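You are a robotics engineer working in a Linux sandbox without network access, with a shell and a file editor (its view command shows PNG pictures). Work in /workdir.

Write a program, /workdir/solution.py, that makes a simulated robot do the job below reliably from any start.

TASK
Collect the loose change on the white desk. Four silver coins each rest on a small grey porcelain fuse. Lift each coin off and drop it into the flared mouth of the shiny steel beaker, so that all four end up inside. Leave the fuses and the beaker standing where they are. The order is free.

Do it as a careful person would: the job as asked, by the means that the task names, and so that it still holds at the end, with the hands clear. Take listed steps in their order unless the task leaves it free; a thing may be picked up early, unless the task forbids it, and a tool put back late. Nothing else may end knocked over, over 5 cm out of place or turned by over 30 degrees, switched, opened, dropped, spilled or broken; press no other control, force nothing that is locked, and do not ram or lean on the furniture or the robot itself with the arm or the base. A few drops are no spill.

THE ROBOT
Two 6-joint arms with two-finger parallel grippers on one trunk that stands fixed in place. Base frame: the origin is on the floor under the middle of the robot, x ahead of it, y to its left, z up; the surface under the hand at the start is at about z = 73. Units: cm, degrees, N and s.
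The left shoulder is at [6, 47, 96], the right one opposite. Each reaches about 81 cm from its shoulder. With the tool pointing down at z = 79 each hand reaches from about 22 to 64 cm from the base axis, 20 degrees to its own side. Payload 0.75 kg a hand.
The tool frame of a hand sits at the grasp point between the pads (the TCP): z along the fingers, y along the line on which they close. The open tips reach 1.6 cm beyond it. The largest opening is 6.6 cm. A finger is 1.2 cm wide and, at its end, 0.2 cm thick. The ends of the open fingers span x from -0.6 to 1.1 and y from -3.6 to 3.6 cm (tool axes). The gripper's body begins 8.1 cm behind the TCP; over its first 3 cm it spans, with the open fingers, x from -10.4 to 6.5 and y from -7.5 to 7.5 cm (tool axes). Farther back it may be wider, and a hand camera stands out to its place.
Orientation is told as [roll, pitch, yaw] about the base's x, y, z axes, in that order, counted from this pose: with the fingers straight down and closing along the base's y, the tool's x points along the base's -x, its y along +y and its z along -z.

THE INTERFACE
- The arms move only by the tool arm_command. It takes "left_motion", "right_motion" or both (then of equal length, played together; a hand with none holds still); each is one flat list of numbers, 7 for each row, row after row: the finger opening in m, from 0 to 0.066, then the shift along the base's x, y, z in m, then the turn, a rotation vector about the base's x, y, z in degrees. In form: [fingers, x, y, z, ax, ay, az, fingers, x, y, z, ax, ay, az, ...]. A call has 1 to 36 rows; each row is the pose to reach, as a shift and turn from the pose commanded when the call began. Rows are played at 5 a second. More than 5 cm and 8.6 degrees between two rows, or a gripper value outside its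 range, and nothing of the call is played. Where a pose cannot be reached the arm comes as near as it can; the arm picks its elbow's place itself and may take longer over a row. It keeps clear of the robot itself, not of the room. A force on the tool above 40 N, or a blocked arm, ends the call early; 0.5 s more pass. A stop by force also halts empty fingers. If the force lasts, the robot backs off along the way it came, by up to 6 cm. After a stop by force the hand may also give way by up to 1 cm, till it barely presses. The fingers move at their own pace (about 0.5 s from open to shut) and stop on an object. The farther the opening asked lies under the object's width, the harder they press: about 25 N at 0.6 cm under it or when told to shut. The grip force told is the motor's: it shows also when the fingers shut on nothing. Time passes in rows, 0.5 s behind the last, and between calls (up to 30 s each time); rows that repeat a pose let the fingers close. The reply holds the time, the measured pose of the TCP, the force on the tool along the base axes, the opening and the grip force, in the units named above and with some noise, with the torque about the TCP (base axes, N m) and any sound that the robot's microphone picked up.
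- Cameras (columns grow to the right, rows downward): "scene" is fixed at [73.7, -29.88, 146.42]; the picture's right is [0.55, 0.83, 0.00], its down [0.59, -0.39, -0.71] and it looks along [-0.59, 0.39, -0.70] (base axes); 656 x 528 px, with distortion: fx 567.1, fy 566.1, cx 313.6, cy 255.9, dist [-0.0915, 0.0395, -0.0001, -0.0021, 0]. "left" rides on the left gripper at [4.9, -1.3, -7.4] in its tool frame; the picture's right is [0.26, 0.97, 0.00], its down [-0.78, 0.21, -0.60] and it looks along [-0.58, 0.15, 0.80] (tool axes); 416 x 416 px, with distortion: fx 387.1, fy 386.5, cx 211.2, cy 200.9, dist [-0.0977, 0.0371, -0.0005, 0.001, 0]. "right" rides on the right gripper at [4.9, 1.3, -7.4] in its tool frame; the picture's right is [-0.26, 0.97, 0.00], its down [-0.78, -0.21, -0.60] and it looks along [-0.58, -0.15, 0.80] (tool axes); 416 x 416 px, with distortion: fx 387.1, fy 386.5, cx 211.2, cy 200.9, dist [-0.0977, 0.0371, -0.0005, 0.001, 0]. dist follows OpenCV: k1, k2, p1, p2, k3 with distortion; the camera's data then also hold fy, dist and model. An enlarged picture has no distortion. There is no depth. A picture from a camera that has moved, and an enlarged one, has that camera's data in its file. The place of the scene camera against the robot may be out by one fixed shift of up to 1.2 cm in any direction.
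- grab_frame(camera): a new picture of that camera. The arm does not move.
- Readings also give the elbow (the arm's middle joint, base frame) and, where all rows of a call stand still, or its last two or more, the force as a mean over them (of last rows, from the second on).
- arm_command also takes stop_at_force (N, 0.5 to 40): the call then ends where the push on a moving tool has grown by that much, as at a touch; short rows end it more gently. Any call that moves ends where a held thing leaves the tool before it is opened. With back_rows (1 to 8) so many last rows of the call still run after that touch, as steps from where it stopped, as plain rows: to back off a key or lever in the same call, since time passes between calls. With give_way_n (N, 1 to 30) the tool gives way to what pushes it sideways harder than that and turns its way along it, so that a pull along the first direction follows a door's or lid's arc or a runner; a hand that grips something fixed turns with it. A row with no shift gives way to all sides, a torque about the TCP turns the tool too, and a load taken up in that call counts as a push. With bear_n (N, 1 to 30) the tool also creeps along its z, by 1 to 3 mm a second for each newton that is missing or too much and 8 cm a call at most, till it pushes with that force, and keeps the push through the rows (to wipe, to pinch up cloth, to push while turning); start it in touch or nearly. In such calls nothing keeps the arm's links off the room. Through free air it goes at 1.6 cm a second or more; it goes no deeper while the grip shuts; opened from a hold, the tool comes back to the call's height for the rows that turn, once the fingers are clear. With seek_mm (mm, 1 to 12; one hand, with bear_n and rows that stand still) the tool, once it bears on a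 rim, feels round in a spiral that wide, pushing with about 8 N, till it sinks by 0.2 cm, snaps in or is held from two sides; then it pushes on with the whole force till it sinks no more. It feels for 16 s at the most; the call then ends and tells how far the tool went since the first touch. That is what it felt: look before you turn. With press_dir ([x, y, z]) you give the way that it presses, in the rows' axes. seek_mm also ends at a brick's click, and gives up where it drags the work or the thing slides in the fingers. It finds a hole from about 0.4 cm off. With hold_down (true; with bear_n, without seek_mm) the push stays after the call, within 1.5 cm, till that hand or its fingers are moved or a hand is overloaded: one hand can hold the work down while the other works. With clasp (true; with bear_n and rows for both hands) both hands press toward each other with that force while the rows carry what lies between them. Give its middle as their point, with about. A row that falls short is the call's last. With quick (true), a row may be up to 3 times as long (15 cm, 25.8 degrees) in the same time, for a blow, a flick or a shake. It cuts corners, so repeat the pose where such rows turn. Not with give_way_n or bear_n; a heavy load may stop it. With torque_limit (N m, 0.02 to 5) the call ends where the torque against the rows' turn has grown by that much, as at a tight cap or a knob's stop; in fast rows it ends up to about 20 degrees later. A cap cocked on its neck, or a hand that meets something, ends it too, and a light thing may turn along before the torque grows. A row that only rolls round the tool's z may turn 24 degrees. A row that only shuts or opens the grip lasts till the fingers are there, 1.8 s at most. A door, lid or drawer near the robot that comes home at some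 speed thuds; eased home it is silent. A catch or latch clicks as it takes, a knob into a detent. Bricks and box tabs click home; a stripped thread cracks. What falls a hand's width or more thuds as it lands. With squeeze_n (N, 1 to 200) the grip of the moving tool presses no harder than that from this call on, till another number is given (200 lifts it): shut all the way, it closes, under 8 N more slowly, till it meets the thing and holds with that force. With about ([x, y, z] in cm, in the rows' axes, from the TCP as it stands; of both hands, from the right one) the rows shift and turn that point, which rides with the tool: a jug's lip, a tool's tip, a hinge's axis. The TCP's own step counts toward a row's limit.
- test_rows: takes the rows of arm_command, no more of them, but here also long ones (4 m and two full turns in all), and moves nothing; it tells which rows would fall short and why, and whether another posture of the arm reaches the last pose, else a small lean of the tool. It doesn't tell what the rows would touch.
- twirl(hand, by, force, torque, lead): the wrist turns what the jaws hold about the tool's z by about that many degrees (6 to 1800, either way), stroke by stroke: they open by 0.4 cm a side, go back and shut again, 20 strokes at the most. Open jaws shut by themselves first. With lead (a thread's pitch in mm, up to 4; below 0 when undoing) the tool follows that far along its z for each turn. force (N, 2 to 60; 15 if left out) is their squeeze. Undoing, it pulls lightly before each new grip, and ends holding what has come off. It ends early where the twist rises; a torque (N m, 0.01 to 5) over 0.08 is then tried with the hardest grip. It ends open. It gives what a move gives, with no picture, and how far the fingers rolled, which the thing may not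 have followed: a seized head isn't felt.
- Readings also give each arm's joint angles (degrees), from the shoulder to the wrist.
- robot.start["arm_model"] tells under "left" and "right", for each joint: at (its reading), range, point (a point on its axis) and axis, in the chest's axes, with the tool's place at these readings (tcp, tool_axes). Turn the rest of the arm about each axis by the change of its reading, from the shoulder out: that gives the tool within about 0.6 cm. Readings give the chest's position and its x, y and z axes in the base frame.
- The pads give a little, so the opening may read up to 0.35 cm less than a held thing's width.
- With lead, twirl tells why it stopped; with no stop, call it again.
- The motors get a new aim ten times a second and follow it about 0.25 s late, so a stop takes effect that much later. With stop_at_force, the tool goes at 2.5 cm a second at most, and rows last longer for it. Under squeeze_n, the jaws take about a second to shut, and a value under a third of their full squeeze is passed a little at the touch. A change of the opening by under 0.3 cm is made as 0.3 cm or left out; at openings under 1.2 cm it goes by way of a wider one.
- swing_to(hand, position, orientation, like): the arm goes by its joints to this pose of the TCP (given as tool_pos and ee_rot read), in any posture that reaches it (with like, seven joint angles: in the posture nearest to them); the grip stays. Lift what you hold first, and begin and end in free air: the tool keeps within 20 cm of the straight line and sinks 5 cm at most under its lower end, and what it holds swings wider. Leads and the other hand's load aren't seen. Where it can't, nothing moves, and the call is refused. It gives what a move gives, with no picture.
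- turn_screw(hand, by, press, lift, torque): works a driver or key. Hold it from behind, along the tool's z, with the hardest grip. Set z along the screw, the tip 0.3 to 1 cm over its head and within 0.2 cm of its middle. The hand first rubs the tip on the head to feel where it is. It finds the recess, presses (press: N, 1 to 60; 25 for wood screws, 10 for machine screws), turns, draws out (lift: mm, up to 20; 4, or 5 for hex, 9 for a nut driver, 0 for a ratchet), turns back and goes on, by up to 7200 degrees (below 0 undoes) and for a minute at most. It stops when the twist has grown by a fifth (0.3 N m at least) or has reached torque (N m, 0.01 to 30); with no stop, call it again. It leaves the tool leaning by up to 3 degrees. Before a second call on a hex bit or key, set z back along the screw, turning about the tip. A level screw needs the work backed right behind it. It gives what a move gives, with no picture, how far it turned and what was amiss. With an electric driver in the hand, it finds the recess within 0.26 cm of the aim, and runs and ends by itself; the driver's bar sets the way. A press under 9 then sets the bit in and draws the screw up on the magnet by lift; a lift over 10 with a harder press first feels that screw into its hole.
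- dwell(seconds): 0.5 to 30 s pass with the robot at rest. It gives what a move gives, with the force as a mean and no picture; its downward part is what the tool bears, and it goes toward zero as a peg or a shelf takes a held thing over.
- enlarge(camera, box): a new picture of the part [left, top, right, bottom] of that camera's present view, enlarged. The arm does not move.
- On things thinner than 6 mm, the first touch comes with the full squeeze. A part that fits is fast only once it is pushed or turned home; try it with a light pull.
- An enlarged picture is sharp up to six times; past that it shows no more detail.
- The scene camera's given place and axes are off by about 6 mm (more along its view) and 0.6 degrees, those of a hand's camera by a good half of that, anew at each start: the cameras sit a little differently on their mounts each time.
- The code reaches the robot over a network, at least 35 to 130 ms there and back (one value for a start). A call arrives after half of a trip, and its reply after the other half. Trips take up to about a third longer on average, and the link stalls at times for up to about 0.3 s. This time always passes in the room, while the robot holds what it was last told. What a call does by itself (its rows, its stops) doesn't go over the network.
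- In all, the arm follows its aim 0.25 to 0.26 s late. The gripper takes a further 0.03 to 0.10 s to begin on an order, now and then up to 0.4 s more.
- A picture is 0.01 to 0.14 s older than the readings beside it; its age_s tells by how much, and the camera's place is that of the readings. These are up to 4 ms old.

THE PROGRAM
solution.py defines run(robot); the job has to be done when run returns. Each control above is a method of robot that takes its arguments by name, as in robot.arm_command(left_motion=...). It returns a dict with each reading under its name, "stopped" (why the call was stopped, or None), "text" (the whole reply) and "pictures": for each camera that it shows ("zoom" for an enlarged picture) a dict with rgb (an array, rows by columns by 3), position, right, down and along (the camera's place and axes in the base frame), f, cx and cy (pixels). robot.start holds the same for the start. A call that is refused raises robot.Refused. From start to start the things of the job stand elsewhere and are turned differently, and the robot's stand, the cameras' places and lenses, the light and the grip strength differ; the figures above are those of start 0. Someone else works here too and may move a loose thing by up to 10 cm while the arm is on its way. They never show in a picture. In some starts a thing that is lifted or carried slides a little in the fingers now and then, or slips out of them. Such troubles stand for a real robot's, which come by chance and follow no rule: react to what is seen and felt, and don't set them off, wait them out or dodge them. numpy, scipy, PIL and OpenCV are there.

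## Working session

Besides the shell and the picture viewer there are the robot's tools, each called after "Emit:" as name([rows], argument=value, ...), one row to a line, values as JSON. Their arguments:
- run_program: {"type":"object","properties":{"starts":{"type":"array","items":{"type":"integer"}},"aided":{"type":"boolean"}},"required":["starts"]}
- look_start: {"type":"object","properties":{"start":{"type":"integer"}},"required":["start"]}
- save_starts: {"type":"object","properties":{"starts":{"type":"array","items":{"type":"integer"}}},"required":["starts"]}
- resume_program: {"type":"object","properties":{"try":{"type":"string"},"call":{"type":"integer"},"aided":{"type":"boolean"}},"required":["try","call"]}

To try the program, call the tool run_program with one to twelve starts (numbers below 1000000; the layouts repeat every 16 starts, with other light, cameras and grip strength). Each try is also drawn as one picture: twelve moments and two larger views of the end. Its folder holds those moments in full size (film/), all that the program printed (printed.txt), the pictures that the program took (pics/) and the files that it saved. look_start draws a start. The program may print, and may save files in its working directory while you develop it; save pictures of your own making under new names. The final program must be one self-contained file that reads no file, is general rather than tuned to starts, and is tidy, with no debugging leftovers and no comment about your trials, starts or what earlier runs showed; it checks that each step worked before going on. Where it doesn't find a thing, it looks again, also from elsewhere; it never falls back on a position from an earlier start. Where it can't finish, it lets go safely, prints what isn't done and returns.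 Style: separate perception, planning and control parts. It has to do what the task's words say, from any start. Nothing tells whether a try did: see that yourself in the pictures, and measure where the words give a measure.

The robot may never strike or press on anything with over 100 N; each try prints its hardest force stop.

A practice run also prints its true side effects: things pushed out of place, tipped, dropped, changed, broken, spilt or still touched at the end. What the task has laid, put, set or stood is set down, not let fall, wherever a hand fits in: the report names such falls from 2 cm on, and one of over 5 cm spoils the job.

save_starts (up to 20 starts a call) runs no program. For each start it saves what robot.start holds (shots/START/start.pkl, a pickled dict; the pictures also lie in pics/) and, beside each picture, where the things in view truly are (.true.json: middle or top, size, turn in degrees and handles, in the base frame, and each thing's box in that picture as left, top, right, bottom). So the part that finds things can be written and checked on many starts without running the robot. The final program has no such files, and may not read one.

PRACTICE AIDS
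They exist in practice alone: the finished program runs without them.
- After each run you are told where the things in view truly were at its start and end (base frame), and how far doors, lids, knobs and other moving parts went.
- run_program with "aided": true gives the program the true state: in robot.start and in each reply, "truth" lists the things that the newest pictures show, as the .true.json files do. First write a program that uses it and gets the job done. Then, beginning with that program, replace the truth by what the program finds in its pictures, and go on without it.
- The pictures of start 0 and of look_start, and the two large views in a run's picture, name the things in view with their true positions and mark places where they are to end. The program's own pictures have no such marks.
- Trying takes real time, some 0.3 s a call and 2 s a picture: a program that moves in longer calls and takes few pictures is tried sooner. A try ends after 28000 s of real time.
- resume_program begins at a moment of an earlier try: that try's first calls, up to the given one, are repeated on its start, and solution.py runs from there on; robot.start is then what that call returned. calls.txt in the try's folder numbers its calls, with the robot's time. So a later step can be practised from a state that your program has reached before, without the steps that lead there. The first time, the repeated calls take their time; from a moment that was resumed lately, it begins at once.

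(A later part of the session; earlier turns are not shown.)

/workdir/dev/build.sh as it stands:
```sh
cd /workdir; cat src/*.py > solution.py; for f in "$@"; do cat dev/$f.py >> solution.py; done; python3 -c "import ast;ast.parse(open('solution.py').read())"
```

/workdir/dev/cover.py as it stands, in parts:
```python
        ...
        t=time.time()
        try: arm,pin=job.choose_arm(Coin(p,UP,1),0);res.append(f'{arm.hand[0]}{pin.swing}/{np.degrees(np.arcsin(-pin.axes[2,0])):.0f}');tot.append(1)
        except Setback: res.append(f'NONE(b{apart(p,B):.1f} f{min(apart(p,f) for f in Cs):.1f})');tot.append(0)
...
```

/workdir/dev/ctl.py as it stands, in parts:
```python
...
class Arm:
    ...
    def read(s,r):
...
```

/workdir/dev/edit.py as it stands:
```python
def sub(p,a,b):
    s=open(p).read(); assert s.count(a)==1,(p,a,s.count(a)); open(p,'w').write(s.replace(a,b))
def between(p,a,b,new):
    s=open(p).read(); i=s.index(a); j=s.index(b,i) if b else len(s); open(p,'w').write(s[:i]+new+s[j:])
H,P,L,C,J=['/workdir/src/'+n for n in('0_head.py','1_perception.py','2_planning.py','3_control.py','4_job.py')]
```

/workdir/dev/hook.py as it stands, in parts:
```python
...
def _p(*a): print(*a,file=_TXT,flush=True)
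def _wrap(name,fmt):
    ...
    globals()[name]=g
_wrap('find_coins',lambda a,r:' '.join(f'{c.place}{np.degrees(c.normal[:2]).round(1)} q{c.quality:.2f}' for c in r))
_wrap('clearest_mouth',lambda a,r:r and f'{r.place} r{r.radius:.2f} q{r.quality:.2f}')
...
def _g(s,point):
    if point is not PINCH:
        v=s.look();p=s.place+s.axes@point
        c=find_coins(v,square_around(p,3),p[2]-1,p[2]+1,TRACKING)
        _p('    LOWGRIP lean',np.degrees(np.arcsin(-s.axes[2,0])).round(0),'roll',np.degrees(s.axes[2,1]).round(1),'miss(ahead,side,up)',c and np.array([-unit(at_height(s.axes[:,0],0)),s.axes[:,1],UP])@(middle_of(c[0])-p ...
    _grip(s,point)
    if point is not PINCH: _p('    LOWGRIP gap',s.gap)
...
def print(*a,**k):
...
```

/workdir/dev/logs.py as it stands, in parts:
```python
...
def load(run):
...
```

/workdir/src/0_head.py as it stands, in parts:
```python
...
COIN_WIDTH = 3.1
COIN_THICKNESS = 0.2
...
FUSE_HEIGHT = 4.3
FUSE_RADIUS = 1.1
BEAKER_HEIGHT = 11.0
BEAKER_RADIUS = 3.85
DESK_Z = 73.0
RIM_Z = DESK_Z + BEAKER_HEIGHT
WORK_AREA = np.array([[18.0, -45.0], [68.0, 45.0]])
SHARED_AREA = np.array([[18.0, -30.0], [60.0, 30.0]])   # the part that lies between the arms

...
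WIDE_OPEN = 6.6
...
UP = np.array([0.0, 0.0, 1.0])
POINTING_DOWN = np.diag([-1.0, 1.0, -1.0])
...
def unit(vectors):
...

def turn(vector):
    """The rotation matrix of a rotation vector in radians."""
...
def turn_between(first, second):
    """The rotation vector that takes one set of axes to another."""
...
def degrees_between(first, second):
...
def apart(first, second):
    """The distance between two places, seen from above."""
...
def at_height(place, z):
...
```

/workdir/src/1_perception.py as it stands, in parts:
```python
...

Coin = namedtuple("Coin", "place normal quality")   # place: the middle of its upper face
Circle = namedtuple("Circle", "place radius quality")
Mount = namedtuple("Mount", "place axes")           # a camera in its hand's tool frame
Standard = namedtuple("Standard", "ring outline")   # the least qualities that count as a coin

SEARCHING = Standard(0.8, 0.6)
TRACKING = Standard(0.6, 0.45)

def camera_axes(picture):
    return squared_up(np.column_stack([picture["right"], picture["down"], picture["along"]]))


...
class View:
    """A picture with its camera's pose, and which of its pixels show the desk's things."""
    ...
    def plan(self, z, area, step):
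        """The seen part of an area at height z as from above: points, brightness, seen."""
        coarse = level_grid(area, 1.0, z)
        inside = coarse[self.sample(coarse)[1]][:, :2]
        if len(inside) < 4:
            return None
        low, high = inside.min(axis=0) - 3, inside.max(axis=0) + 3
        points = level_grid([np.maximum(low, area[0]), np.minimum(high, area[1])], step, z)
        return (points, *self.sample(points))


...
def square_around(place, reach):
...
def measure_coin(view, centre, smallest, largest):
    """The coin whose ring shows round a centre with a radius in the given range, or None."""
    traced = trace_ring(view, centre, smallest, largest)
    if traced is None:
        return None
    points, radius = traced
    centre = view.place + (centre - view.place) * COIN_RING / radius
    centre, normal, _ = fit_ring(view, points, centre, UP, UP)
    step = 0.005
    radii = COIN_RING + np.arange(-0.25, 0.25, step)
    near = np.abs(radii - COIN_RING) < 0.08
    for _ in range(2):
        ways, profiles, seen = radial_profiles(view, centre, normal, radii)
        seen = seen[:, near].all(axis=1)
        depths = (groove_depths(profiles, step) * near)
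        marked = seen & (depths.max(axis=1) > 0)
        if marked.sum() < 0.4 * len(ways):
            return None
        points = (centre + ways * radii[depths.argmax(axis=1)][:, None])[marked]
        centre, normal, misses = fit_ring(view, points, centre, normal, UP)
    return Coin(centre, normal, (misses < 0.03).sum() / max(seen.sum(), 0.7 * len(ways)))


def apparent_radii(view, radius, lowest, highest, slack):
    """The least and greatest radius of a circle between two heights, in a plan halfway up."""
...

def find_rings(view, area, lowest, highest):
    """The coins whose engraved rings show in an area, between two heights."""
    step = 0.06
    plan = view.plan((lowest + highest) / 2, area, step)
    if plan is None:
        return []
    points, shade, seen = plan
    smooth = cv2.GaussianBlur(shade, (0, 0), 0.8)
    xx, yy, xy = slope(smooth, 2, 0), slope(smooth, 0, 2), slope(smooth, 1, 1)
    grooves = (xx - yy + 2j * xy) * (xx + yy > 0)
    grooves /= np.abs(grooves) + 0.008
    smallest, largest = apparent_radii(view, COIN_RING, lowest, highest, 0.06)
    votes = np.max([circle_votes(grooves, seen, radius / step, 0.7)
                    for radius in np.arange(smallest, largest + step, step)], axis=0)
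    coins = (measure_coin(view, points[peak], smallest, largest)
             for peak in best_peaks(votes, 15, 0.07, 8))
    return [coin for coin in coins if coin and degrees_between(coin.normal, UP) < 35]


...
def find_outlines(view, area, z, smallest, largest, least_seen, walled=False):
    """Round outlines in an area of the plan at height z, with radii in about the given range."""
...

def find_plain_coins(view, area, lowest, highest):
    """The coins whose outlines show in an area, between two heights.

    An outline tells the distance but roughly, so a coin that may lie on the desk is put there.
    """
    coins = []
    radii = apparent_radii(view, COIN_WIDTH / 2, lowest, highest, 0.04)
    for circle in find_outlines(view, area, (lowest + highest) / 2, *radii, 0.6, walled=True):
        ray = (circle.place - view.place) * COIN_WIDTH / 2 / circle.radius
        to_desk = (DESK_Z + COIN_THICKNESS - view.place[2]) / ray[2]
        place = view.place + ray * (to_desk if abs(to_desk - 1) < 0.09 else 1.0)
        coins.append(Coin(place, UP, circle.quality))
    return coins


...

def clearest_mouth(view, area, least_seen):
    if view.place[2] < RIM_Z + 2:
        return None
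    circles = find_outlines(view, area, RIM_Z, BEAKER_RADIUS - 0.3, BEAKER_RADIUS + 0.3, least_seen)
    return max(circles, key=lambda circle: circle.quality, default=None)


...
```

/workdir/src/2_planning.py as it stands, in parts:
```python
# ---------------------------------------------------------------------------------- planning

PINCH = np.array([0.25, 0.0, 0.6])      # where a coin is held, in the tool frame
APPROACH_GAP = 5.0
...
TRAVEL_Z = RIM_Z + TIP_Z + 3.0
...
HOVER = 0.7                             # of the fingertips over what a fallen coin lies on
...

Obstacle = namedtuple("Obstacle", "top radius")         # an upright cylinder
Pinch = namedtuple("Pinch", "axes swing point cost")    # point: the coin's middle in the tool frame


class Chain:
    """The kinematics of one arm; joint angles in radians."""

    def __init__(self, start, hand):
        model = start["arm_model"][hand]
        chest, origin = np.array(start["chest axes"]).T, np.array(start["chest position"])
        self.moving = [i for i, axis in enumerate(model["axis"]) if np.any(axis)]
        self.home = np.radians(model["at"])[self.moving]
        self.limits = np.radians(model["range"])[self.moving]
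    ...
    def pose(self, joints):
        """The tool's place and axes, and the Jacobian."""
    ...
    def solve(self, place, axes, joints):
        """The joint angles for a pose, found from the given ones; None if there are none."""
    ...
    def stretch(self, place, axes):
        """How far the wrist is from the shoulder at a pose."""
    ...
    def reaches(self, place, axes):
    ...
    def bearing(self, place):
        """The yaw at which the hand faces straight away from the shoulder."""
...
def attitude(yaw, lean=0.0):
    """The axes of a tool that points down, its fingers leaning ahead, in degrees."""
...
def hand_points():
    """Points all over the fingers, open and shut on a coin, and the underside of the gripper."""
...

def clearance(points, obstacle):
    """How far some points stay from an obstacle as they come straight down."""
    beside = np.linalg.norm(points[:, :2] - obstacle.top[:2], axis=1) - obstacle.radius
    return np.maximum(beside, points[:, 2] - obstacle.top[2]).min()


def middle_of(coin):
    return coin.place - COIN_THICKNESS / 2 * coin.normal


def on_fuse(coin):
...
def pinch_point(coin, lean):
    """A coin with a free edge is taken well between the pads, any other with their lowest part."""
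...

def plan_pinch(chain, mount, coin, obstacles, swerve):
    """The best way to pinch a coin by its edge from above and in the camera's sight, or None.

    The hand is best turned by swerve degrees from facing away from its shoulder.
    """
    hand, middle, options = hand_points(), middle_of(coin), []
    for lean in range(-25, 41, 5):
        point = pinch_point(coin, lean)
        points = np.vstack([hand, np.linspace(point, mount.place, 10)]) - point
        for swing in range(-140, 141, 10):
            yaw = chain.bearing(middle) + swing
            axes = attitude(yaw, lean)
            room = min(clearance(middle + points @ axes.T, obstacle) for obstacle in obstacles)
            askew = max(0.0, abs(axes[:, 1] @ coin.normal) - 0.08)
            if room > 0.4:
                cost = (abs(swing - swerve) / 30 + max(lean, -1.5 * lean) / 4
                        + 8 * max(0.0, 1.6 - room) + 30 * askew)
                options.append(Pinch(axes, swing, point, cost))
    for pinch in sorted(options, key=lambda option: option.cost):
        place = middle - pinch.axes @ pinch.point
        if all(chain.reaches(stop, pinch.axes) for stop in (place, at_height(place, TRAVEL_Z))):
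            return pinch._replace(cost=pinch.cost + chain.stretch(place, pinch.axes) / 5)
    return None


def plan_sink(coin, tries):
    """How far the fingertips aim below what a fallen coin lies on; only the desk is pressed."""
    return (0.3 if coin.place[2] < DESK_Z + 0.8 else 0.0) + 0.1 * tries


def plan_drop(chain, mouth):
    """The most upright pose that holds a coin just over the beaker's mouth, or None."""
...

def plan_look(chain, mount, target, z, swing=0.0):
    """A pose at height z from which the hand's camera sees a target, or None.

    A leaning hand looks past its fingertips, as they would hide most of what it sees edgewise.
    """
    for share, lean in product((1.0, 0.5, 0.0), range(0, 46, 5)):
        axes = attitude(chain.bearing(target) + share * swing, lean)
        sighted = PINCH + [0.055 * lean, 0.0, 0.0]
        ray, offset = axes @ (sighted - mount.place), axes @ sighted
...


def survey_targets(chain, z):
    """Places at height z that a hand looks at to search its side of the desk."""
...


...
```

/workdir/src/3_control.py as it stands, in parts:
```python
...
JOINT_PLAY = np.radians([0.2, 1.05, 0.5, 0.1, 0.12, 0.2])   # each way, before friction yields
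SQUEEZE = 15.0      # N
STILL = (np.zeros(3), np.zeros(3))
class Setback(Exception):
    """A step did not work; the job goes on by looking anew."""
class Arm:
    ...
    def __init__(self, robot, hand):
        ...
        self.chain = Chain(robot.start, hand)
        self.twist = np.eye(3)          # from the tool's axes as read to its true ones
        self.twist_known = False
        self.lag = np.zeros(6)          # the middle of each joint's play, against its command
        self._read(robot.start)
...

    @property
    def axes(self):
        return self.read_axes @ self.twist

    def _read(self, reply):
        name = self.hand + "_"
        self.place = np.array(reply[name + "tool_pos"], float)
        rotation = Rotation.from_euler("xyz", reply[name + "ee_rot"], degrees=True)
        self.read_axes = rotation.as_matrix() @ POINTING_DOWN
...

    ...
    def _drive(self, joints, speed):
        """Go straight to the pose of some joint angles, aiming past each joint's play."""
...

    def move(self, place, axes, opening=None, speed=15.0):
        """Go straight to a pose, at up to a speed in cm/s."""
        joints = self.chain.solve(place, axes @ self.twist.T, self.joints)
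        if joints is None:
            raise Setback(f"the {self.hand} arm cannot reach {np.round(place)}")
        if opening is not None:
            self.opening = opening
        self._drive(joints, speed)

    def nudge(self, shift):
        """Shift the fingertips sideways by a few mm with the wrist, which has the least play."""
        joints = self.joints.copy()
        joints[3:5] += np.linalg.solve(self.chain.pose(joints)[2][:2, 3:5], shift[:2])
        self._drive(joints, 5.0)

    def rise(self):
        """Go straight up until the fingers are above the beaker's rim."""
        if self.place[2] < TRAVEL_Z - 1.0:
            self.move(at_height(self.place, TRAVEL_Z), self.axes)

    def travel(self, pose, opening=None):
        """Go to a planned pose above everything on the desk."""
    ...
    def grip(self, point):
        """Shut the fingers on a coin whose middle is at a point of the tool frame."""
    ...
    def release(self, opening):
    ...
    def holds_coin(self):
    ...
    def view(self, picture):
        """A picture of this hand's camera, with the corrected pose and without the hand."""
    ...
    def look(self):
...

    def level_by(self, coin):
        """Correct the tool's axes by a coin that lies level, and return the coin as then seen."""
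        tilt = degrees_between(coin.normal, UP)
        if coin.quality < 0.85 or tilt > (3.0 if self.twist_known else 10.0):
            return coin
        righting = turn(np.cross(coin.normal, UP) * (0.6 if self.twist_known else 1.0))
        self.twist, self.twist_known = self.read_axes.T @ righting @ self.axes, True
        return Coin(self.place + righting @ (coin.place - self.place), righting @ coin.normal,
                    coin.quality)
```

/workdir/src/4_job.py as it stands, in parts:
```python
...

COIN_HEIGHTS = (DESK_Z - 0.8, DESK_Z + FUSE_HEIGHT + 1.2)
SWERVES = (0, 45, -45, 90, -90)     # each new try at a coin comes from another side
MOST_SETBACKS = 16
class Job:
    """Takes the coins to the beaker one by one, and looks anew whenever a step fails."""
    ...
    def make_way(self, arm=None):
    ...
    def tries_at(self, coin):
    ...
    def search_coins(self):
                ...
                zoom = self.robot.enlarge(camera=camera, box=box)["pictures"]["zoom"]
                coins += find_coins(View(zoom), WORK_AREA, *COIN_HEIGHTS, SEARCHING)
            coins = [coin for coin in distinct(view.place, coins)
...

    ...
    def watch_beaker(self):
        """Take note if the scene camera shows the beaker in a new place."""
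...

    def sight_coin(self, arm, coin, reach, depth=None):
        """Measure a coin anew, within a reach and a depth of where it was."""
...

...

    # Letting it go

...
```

View /workdir/dev/a.png

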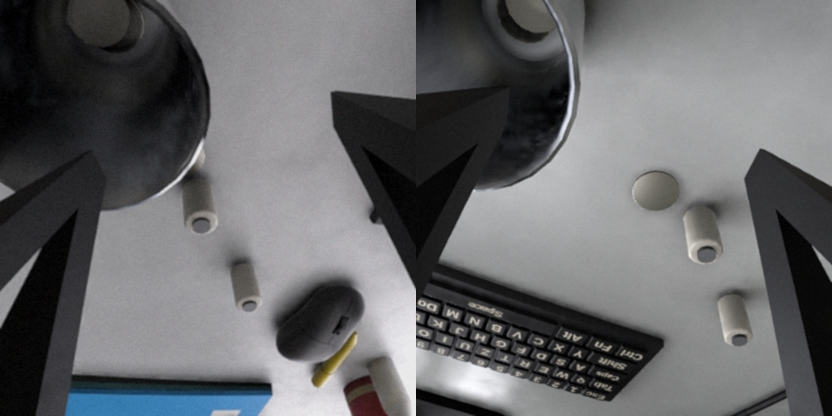

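```bash
cd /workdir && cat > dev/tw.py <<'EOF'
import sys,pickle,glob,re
exec(''.join(open(f).read() for f in sorted(glob.glob('/workdir/src/*.py'))))
np.set_printoptions(precision=1,suppress=True,linewidth=200)
def data(run):
    st=int(re.search(r'start(\d+)',run).group(1))%16
    start=pickle.load(open(f'/workdir/shots/{st}/start.pkl','rb'))
    last={};pose={}
    for l in open(run+'/trace.txt'):
        m=re.match(r'(\d+) t=\S+ ([lr]) \d+ o=\S+ (\[.*?\]) (\[.*?\])',l)
        if m: last[m[2]]=(np.array(eval(m[3])),Rotation.from_euler('xyz',eval(m[4]),degrees=True).as_matrix()@POINTING_DOWN)
        m=re.match(r"(\d+) grab_frame {'camera': '([lr])",l)
        if m and m[2] in last: pose[int(m[1])]=(m[2],*last[m[2]])
    out={'l':[],'r':[]}
    for e in pickle.load(open(run+'/log.pkl','rb')):
        if e['fn']=='find_coins' and e['n'] in pose and e['out'] and e['out'][0][2]>0.93:
            h,pl,ax=pose[e['n']];ch=Chain(start,{'l':'left','r':'right'}[h]);q=ch.solve(pl,ax,ch.home)
            if q is None: continue
            n=camera_axes(e['pic'])@e['axes'].T@e['out'][0][1]
            out[h].append((q,ax,ch.pose(q)[2][3:],np.degrees(np.cross(n,UP))[:2],e['n'],np.linalg.norm(e['out'][0][0]-e['place'])))
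    return out
if __name__=='__main__':
  for run in sorted(sum([glob.glob('/workdir/runs/'+a) for a in sys.argv[1:]],[])):
    for h,D in data(run).items():
        if len(D)<6: continue
        E=np.concatenate([d[3] for d in D]);res={}
        for name,f in dict(tool=lambda d:d[1][:2],j45=lambda d:d[2][:2,3:5],base=lambda d:np.eye(2),joints=lambda d:d[2][:2,1:5],both=lambda d:np.hstack([d[2][:2,3:5],d[1][:2,:2]])).items():
            A=np.vstack([f(d) for d in D]);x=np.linalg.solve(A.T@A+0.02*np.eye(A.shape[1]),A.T@E);res[name]=(np.sqrt(np.mean((A@x-E)**2)).round(2),x)
        q6=np.degrees([d[0][5] for d in D])
        print(run[-9:],h,len(D),'q6',q6.min().round(),q6.max().round(),'|e|',np.sqrt(np.mean(E**2)*2).round(1),*[f'{k} {v[0]}' for k,v in res.items()],res['both'][1])
EOF
python3 dev/tw.py '011*' '009*'
```

```text
9_start15 l 13 q6 -32.0 105.0 |e| 1.5 tool 0.6 j45 0.23 base 0.27 joints 0.22 both 0.16 [-1.5  0.5 -0.2  0.3]
9_start15 r 7 q6 -1.0 15.0 |e| 1.0 tool 0.22 j45 0.21 base 0.18 joints 0.21 both 0.21 [-0.1  0.8  0.3  0. ]
9_start33 r 15 q6 -113.0 2.0 |e| 2.7 tool 0.86 j45 0.15 base 0.29 joints 0.14 both 0.14 [-3.5  0.  -0.1  0.1]
9_start37 r 8 q6 1.0 89.0 |e| 1.6 tool 0.48 j45 0.12 base 0.2 joints 0.12 both 0.11 [ 1.6 -0.7 -0.  -0.2]
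_start103 l 37 q6 -122.0 140.0 |e| 2.7 tool 1.55 j45 0.23 base 0.45 joints 0.23 both 0.2 [ 3.3 -0.9 -0.2 -0. ]
_start103 r 7 q6 -2.0 68.0 |e| 2.1 tool 0.59 j45 0.15 base 0.22 joints 0.15 both 0.08 [-1.6  1.4  0.4 -0.3]
_start104 l 12 q6 -86.0 99.0 |e| 2.2 tool 1.46 j45 0.28 base 0.29 joints 0.26 both 0.25 [ 2.5 -0.  -0.2  0. ]
_start104 r 15 q6 -97.0 2.0 |e| 1.5 tool 0.44 j45 0.72 base 0.71 joints 0.62 both 0.51 [ 2.  -0.5  1.   0.4]
_start106 l 12 q6 -27.0 116.0 |e| 2.7 tool 1.34 j45 0.25 base 0.32 joints 0.25 both 0.13 [ 3.4  1.  -0.2 -0.4]
_start106 r 11 q6 -82.0 105.0 |e| 0.7 tool 0.36 j45 0.22 base 0.21 joints 0.21 both 0.18 [-0.1  0.5  0.1  0.2]
_start110 l 23 q6 -3.0 25.0 |e| 2.1 tool 0.27 j45 0.29 base 0.32 joints 0.29 both 0.28 [-1.8  0.7 -0.5 -0.5]
_start110 r 8 q6 -48.0 3.0 |e| 1.3 tool 0.36 j45 0.22 base 0.22 joints 0.22 both 0.18 [-1.2  1.3 -0.6 -0.2]
1_start33 r 8 q6 -4.0 2.0 |e| 2.9 tool 0.25 j45 0.23 base 0.36 joints 0.23 both 0.23 [-2.1 -0.2  1.2  0.3]
1_start37 l 7 q6 -18.0 40.0 |e| 2.1 tool 0.55 j45 0.11 base 0.15 joints 0.11 both 0.09 [-2.6  0.5  0.1  0.3]
1_start37 r 13 q6 -86.0 113.0 |e| 1.5 tool 0.9 j45 0.17 base 0.21 joints 0.17 both 0.16 [ 1.4 -0.9 -0.1  0.1]
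```

```bash
cd /workdir && python3 - <<'EOF'
exec(open('/workdir/dev/edit.py').read())
# ---- perception
sub(P,'''Coin = namedtuple("Coin", "place normal quality")   # place: the middle of its upper face
''','''Coin = namedtuple("Coin", "place normal quality ringed")    # place: the middle of its upper face
''')
between(P,'Mount = namedtuple(','def camera_axes(','''Mount = namedtuple("Mount", "place axes")                   # a camera in its hand's tool frame


''')
sub(P,'''    return Coin(centre, normal, (misses < 0.03).sum() / max(seen.sum(), 0.7 * len(ways)))''',
'''    return Coin(centre, normal, (misses < 0.03).sum() / max(seen.sum(), 0.7 * len(ways)), True)''')
sub(P,'''def find_rings(view, area, lowest, highest):
    """The coins whose engraved rings show in an area, between two heights."""''','''def find_ringed_coins(view, area, lowest, highest, least):
    """The coins whose engraved rings show with a least quality in an area, between two heights."""''')
sub(P,'''    return [coin for coin in coins if coin and degrees_between(coin.normal, UP) < 35]''',
'''    return [coin for coin in coins if coin and coin.quality > least
            and degrees_between(coin.normal, UP) < 35 and lowest - 1 < coin.place[2] < highest + 1]''')
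between(P,'def find_plain_coins(','def clearest_mouth(','''def find_plain_coins(view, area, lowest, highest, least):
    """The coins whose outlines show with a least quality in an area, between two heights.

    An outline tells the distance but roughly, so a coin that may lie on the desk is put there.
    """
    coins = []
    radii = apparent_radii(view, COIN_WIDTH / 2, lowest, highest, 0.04)
    for circle in find_outlines(view, area, (lowest + highest) / 2, *radii, 0.6, walled=True):
        ray = (circle.place - view.place) * COIN_WIDTH / 2 / circle.radius
        to_desk = (DESK_Z + COIN_THICKNESS - view.place[2]) / ray[2]
        place = view.place + ray * (to_desk if abs(to_desk - 1) < 0.09 else 1.0)
        if circle.quality > least and lowest - 1 < place[2] < highest + 1:
            coins.append(Coin(place, UP, circle.quality, False))
    return coins


def distinct(eye, coins):
    """The best sighting of each coin that was found more than once from a place."""
    kept = []
    for coin in sorted(coins, key=lambda coin: (coin.ringed, coin.quality), reverse=True):
        sight = unit(coin.place - eye)
        if all(np.linalg.norm(np.cross(sight, other.place - eye)) > COIN_WIDTH / 2 for other in kept):
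            kept.append(coin)
    return kept


def find_coins(view, area, least_outline):
    """The coins in an area. A coin's back is blank, so a plain outline counts as well."""
    return distinct(view.place, find_ringed_coins(view, area, *COIN_HEIGHTS, 0.82)
                    + find_plain_coins(view, area, *COIN_HEIGHTS, least_outline))


def follow_coin(view, coin, reach):
    """A coin that was seen before, where it shows now within a reach; or None."""
    finder, least = (find_ringed_coins, 0.6) if coin.ringed else (find_plain_coins, 0.45)
    z = coin.place[2]
    coins = finder(view, square_around(coin.place, reach + 2), z - reach, z + reach, least)
    return nearest([seen for seen in coins if apart(seen.place, coin.place) < reach + 0.5], coin)


def nearest(coins, coin):
    return min(coins, key=lambda other: apart(other.place, coin.place), default=None)


''')
sub(P,'''    if view.place[2] < RIM_Z + 2:
        return None
    circles''','''    circles''')
sub(P,'''        """The seen part of an area at height z as from above: points, brightness, seen."""
''','''        """The seen part of an area at height z as from above: points, brightness, seen."""
        if self.place[2] < z + 3:
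            return None
''')
sub(H,'''RIM_Z = DESK_Z + BEAKER_HEIGHT
''','''RIM_Z = DESK_Z + BEAKER_HEIGHT
COIN_HEIGHTS = (DESK_Z - 0.8, DESK_Z + FUSE_HEIGHT + 1.2)
''')
sub(J,'COIN_HEIGHTS = (DESK_Z - 0.8, DESK_Z + FUSE_HEIGHT + 1.2)\n','')

# ---- planning
between(L,'Obstacle = namedtuple(','class Chain','''Obstacle = namedtuple("Obstacle", "top radius")     # an upright cylinder

# A way to take a coin. point: the coin's middle in the tool frame; peek: from the pinching place
# to where the coin is measured before; blind: whether something hides the coin from then on.
Pinch = namedtuple("Pinch", "axes swing point peek blind cost")


''')
between(L,'def clearance(','def middle_of(','''def clearance(points, obstacles):
    """How far some points stay from all obstacles as they come straight down."""
    return min((np.maximum(np.linalg.norm(points[:, :2] - top[:2], axis=1) - radius,
                           points[:, 2] - top[2]).min() for top, radius in obstacles), default=99.0)


def sight_clearance(eye, target, obstacles):
    return clearance(np.linspace(eye, target, 20), obstacles)


''')
between(L,'def plan_pinch(','def plan_sink(','''def plan_peek(hand, eye, axes, target, obstacles):
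    """A shift up and aside that lets a hand see a target which is hidden from its eye, or None."""
    back = unit(at_height(axes[:, 0], 0.0))
    for aside in (3.0, -3.0, 5.0, -5.0):
        shift = (FUSE_HEIGHT + 1.2) * UP + aside * axes[:, 1] + 2.0 * back
        if min(sight_clearance(eye + shift, target, obstacles),
               clearance(hand + shift, obstacles)) > 0.8:
            return shift
    return None


def plan_pinch(chain, mount, coin, obstacles, swerve):
    """The best way to pinch a coin by its edge from above, or None.

    The hand is best turned by swerve degrees from facing away from its shoulder.
    """
    points, middle, options = hand_points(), middle_of(coin), []
    for lean, swing in product(range(-25, 41, 5), range(-140, 141, 10)):
        axes, point = attitude(chain.bearing(middle) + swing, lean), pinch_point(coin, lean)
        hand, eye = middle + (points - point) @ axes.T, middle + axes @ (mount.place - point)
        room = clearance(hand, obstacles)
        if room < 0.4:
            continue
        blind = sight_clearance(eye, middle, obstacles) < 0.5
        peek = plan_peek(hand, eye, axes, middle, obstacles) if blind else 3.0 * UP
        if peek is not None:
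            askew = max(0.0, abs(axes[:, 1] @ coin.normal) - 0.08)
            cost = (abs(swing - swerve) / 30 + max(lean, -1.5 * lean) / 4 + 6 * blind
                    + 8 * max(0.0, 1.6 - room) + 30 * askew)
            options.append(Pinch(axes, swing, point, peek, blind, cost))
    for pinch in sorted(options, key=lambda option: option.cost):
        place = middle - pinch.axes @ pinch.point
        stops = (place, at_height(place, TRAVEL_Z), at_height(place + pinch.peek, TRAVEL_Z))
        if all(chain.reaches(stop, pinch.axes) for stop in stops):
            return pinch._replace(cost=pinch.cost + chain.stretch(place, pinch.axes) / 5)
    return None


''')
between(L,'def plan_look(','def survey_targets(','''def plan_look(chain, mount, target, z, swerve=0.0, obstacles=()):
    """A pose at height z from which the hand's camera sees a target, or None.

    A leaning hand looks past its fingertips, as they would hide most of what it sees edgewise.
    """
    options = []
    for lean, swing in product(range(0, 46, 5), range(-120, 121, 20)):
        axes = attitude(chain.bearing(target) + swing, lean)
        sighted = PINCH + [0.055 * lean, 0.0, 0.0]
        ray, offset = axes @ (sighted - mount.place), axes @ sighted
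        place = target - offset - ray * (target[2] - z - offset[2]) / ray[2]
        sight = sight_clearance(place + axes @ mount.place, target, obstacles)
        cost = abs(swing - swerve) / 30 + lean / 8 + 5 * max(0.0, 1.5 - sight)
        options.append((cost, place, axes))
    options.sort(key=lambda option: option[0])
    return next(((place, axes) for _, place, axes in options if chain.reaches(place, axes)), None)


''')

# ---- control
sub(C,'''SQUEEZE = 15.0 ''','''WRIST = slice(3, 5)                                         # the joints that tilt the hand
SQUEEZE = 15.0 ''')
sub(C,'''        self.twist = np.eye(3)          # from the tool's axes as read to its true ones
        self.twist_known = False
''','''        self.tilt = np.zeros(2)         # by how much the wrist's joints are off their readings
        self.tilt_known = False
''')
sub(C,'''    @property
    def axes(self):
        return self.read_axes @ self.twist
''','''    @property
    def axes(self):
        return self._righting(self.joints) @ self.read_axes

    def _righting(self, joints):
        """The rotation from the tool's axes as read to its true ones."""
        return turn(self.chain.pose(joints)[2][3:, WRIST] @ self.tilt)
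''')
between(C,'    def move(','    def rise(','''    def move(self, place, axes, opening=None, speed=15.0):
        """Go straight to a pose, at up to a speed in cm/s."""
        joints = self.chain.solve(place, axes, self.chain.home)
        if joints is not None:
            joints = self.chain.solve(place, self._righting(joints).T @ axes, joints)
        if joints is None:
            raise Setback(f"the {self.hand} arm cannot reach {np.round(place)}")
        if opening is not None:
            self.opening = opening
        halfway = self.chain.pose((self.joints + joints) / 2)[1]
        if np.linalg.norm(turn_between(self.read_axes, halfway)) > np.radians(75):
            self.move((self.place + place) / 2, halfway, speed=speed)
        self._drive(joints, speed)

    def nudge(self, shift):
        """Shift the fingertips sideways by a few mm with the wrist, which has the least play."""
        joints = self.joints.copy()
        joints[WRIST] += np.linalg.solve(self.chain.pose(joints)[2][:2, WRIST], shift[:2])
        self._drive(joints, 5.0)

''')
between(C,'    def level_by(','# ------','''    def level_by(self, coin):
        """Correct the tool's axes by a coin that lies level, and return the coin as then seen."""
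        if not (coin.ringed and coin.quality > 0.85
                and degrees_between(coin.normal, UP) < (3.0 if self.tilt_known else 10.0)):
            return coin
        before = self.axes
        axles = self.chain.pose(self.joints)[2][3:5, WRIST]
        change = np.linalg.solve(axles, np.cross(coin.normal, UP)[:2])
        self.tilt, self.tilt_known = self.tilt + change * (0.6 if self.tilt_known else 1.0), True
        righting = self.axes @ before.T
        return coin._replace(place=self.place + righting @ (coin.place - self.place),
                             normal=righting @ coin.normal)
''') if '# ------' in open(C).read()[200:] and False else None
s=open(C).read();i=s.index('    def level_by(')
open(C,'w').write(s[:i]+'''    def level_by(self, coin):
        """Correct the tool's axes by a coin that lies level, and return the coin as then seen."""
        if not (coin.ringed and coin.quality > 0.85
                and degrees_between(coin.normal, UP) < (3.0 if self.tilt_known else 10.0)):
            return coin
        before = self.axes
        axles = self.chain.pose(self.joints)[2][3:5, WRIST]
        change = np.linalg.solve(axles, np.cross(coin.normal, UP)[:2])
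        self.tilt, self.tilt_known = self.tilt + change * (0.6 if self.tilt_known else 1.0), True
        righting = self.axes @ before.T
        return coin._replace(place=self.place + righting @ (coin.place - self.place),
                             normal=righting @ coin.normal)


''')

# ---- job
sub(J,'find_coins(View(zoom), WORK_AREA, *COIN_HEIGHTS, SEARCHING)','find_coins(View(zoom), WORK_AREA, 0.6)')
between(J,'    def sight_coin(','    # Letting it go','''    def sight_coin(self, arm, lead):
        """Measure the coin of a lead with a hand's camera."""
        coins = find_coins(arm.look(), square_around(lead.place, 6.0), 0.5)
        coin = nearest(filter(self.outside_beaker, coins), lead)
        if coin is None:
            raise Setback(f"no coin shows near {np.round(lead.place)}")
        return coin

    @staticmethod
    def track_coin(arm, coin, reach):
        seen = follow_coin(arm.look(), coin, reach)
        if seen is None:
            raise Setback(f"the coin at {np.round(coin.place)} no longer shows there")
        return seen

    # Taking a coin

    def obstacles_round(self, coin):
        """The beaker and the fuses, but for the one that is plainly seen to bear this coin."""
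        stands = ([Obstacle(top, FUSE_RADIUS) for top in self.fuses]
                  + [Obstacle(lead.place, COIN_WIDTH / 2) for lead in self.leads if on_fuse(lead)])
        if coin.ringed and on_fuse(coin):
            stands = [stand for stand in stands if apart(stand.top, coin.place) > COIN_WIDTH / 2]
        return stands + [Obstacle(self.mouth, BEAKER_RADIUS + 0.2)]

    def pinch_for(self, arm, coin, swerve):
        return plan_pinch(arm.chain, arm.mount, coin, self.obstacles_round(coin), swerve)

    def choose_arm(self, coin, swerve):
        """The arm that takes a coin most easily and also reaches the beaker, and its pinch."""
        options = [(arm, self.pinch_for(arm, coin, swerve)) for arm in self.arms
                   if plan_drop(arm.chain, self.mouth)]
        options = [(arm, pinch) for arm, pinch in options if pinch]
        if not options:
            raise Setback(f"no arm can take the coin at {np.round(coin.place)} to the beaker")
        return min(options, key=lambda option: option[1].cost)

    def approach(self, lead, swerve):
        """Bring open fingers close over a coin; gives the arm, the coin as seen and the pinch."""
        arm, pinch = self.choose_arm(lead, swerve)
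        self.make_way(arm)
        arm.travel(plan_look(arm.chain, arm.mount, lead.place, TRAVEL_Z, pinch.swing,
                             self.obstacles_round(lead)), WIDE_OPEN)
        coin = arm.level_by(self.sight_coin(arm, lead))
        self.watch_beaker()
        pinch = self.pinch_for(arm, coin, swerve)
        if pinch is None:
            raise Setback(f"no room to pinch the coin at {np.round(coin.place)}")
        place = pinch_place(coin, pinch) + pinch.peek
        arm.move(at_height(place, TRAVEL_Z), pinch.axes, APPROACH_GAP)
        arm.move(place, pinch.axes, speed=10.0)
        coin = arm.level_by(self.track_coin(arm, coin, 1.2))
        if arm.mount is arm.given_mount:
            raise Setback(f"the {arm.hand} fingertips do not show clearly")
        return arm, coin, pinch

    def settle(self, arm, coin, pinch, height):
        """Bring the fingers to a height over their place at a coin; gives the coin as last seen."""
        arm.move(pinch_place(coin, pinch) + height * UP, pinch.axes, speed=5.0)
        for tolerance in (0.1, 0.1, 0.1, 0.15, 0.2, 0.25):
            if not pinch.blind:
                coin = self.track_coin(arm, coin, 0.6)
            miss = middle_of(coin) + height * UP - arm.place - arm.axes @ pinch.point
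            if abs(miss[2]) > 0.4 or np.linalg.norm(miss[:2]) > 0.8:
                arm.move(arm.place + miss, arm.axes, speed=4.0)
            elif np.linalg.norm(miss[:2]) > tolerance:
                arm.nudge(miss)
            else:
                return coin
        raise Setback("the fingers do not settle round the coin")

    def pick(self, lead):
        tries = self.tries_at(lead)
        self.tried.append(lead.place)
        arm, coin, pinch = self.approach(lead, SWERVES[tries % len(SWERVES)])
        if pinch.blind:
            self.settle(arm, coin, pinch, pinch.peek[2])
        coin = self.settle(arm, coin, pinch, 0.0 if on_fuse(coin) else HOVER)
        if not on_fuse(coin):
            arm.move(pinch_place(coin, pinch) - plan_sink(coin, tries) * UP, pinch.axes, speed=3.0)
        self.origin = (arm.place, arm.axes)
        arm.grip(pinch.point)
        if not arm.holds_coin():
            arm.release(APPROACH_GAP)
            raise Setback("the fingers did not close on the coin")
        if on_fuse(coin):
            self.fuses.append(coin.place)
        arm.move(arm.place + 1.5 * UP, arm.axes, speed=4.0)
        arm.rise()
        if not arm.holds_coin():
            raise Setback("the coin slipped out as it was lifted")

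''')
sub(L,'''def plan_peek(''','''def pinch_place(coin, pinch):
    return middle_of(coin) - pinch.axes @ pinch.point


def plan_peek(''')
sub(L,'''        place = middle - pinch.axes @ pinch.point
        stops''','''        place = pinch_place(coin, pinch)
        stops''')
p='/workdir/dev/hook.py'
sub(p,"_wrap('find_coins',lambda a,r:' '.join(f'{c.place}{np.degrees(c.normal[:2]).round(1)} q{c.quality:.2f}' for c in r))",
"""_fc=lambda c:f'{c.place}{np.degrees(c.normal[:2]).round(1)} {"q" if c.ringed else "plain"}{c.quality:.2f}'
_wrap('find_coins',lambda a,r:' '.join(map(_fc,r)))
_wrap('follow_coin',lambda a,r:r and _fc(r))
_ap=Job.approach
def _a(s,*a):
    r=_ap(s,*a);p=r[2];_p('    PINCH',r[0].hand,'swing',p.swing,'lean',np.degrees(np.arcsin(-p.axes[2,0])).round(),'blind',p.blind,'cost',round(p.cost,1));return r
Job.approach=_a""")
sub(p,"c=find_coins(v,square_around(p,3),p[2]-1,p[2]+1,TRACKING)","c=find_ringed_coins(v,square_around(p,3),p[2]-1,p[2]+1,0.6)")
sub('/workdir/dev/cover.py','Coin(p,UP,1)','Coin(p,UP,1,True)')
sub('/workdir/dev/cover.py',""":.0f}');tot""",""":.0f}'+'B'*int(pin.blind));tot""")
EOF
sh dev/build.sh hook fault; python3 dev/cover.py; awk 'length>100{print FILENAME": "FNR": "length}' src/*.py
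```

```text
0 [32.4  3.7] r40/25 r20/25 NONE(b9.4 f2.4) l-30/25B r40/20 r10/30 l-20/25B l90/-0 r0/-10 r10/20 0.16s
1 [31.2 -5.2] r-20/-0 r60/30 l-40/25 l-80/30 r-110/-10 r70/30 l110/-5 l0/-0 r70/-5 r-120/-20 0.16s
2 [34.3  6. ] r50/25 r30/25 NONE(b6.2 f2.7) NONE(b4.9 f4.5) r-10/-0 r70/30 NONE(b5.0 f3.9) l-70/25B r-40/-10 r20/25 0.16s
3 [33.1 -0.6] r80/20B r-120/-20 l-30/25 l-60/20 r40/30B r100/25B l110/-0 l-20/-10 r70/20B r70/25B 0.16s
4 [38.2 -1.5] r130/-0 r-10/30 l-20/25B l70/15 r-70/-15 r40/25 l140/-20 l-20/-0 r-80/-0 r50/25 0.16s
5 [30.6  2.9] r-20/-0 r30/25 l-30/25 l80/-10 r0/30B r50/25 l120/-20 l60/-0 r-60/-25 r40/20 0.16s
6 [41.1 -0.9] r-110/-5 NONE(b6.8 f2.8) l-30/25 l30/-10 r-110/15 NONE(b5.8 f4.8) l-20/25 l-30/25 r100/35 NONE(b7.1 f2.6) 0.16s
7 [40.8  6.7] r0/25 r0/15 l0/15 l110/-0 r40/35 r0/25 l-10/15 l0/-0 r-130/-10 r0/25 0.18s
8 [47.4 -2.2] NONE(b10.9 f3.1) r20/25 l-10/15B l10/20B r-120/-0 r-140/-5 l-20/25 l90/-0 r0/-5 r-130/-10 0.17s
9 [39.2  1.5] r-90/-10 r10/40B NONE(b11.1 f3.0) l-90/-0 r90/-0 r-110/-15 l-50/20 NONE(b5.0 f9.1) r40/20B r-120/-20 0.15s
10 [34.4  4.2] r40/25 r10/25 l-10/25B l-100/25 r60/-0 r20/25 l-30/30B l40/15 r-20/-0 r10/25 0.17s
11 [35.6  8.9] r60/5 r10/25 l-50/25B l-90/25 r60/35 r30/25 l-60/25B l90/-15 r-90/-0 l30/10 0.19s
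12 [38.3  6.3] r-20/-5B NONE(b8.9 f2.4) l-30/30 NONE(b10.8 f2.7) r10/30B r20/25 NONE(b11.5 f2.8) l70/-5 r0/-0 r-20/20 0.17s
13 [32.   4.9] r-130/-0 r20/30 l-50/30B l-50/30B r-10/-0 r20/30 l100/-20 l110/10 r70/30 r-120/-5 0.17s
14 [46.5  2.3] r30/20 NONE(b5.8 f2.7) l0/25 l10/-5 r-130/-10 NONE(b5.1 f3.0) l-80/35 l-90/-0 r70/25 NONE(b6.0 f2.6) 0.15s
15 [37.9 -0.9] r0/-0 r50/15 NONE(b8.2 f2.5) l40/-0 r50/25 r40/25 l10/35 NONE(b7.9 f4.0) r-40/-0 r-120/-5 0.16s
0.8875
src/1_perception.py: 284: 102
```

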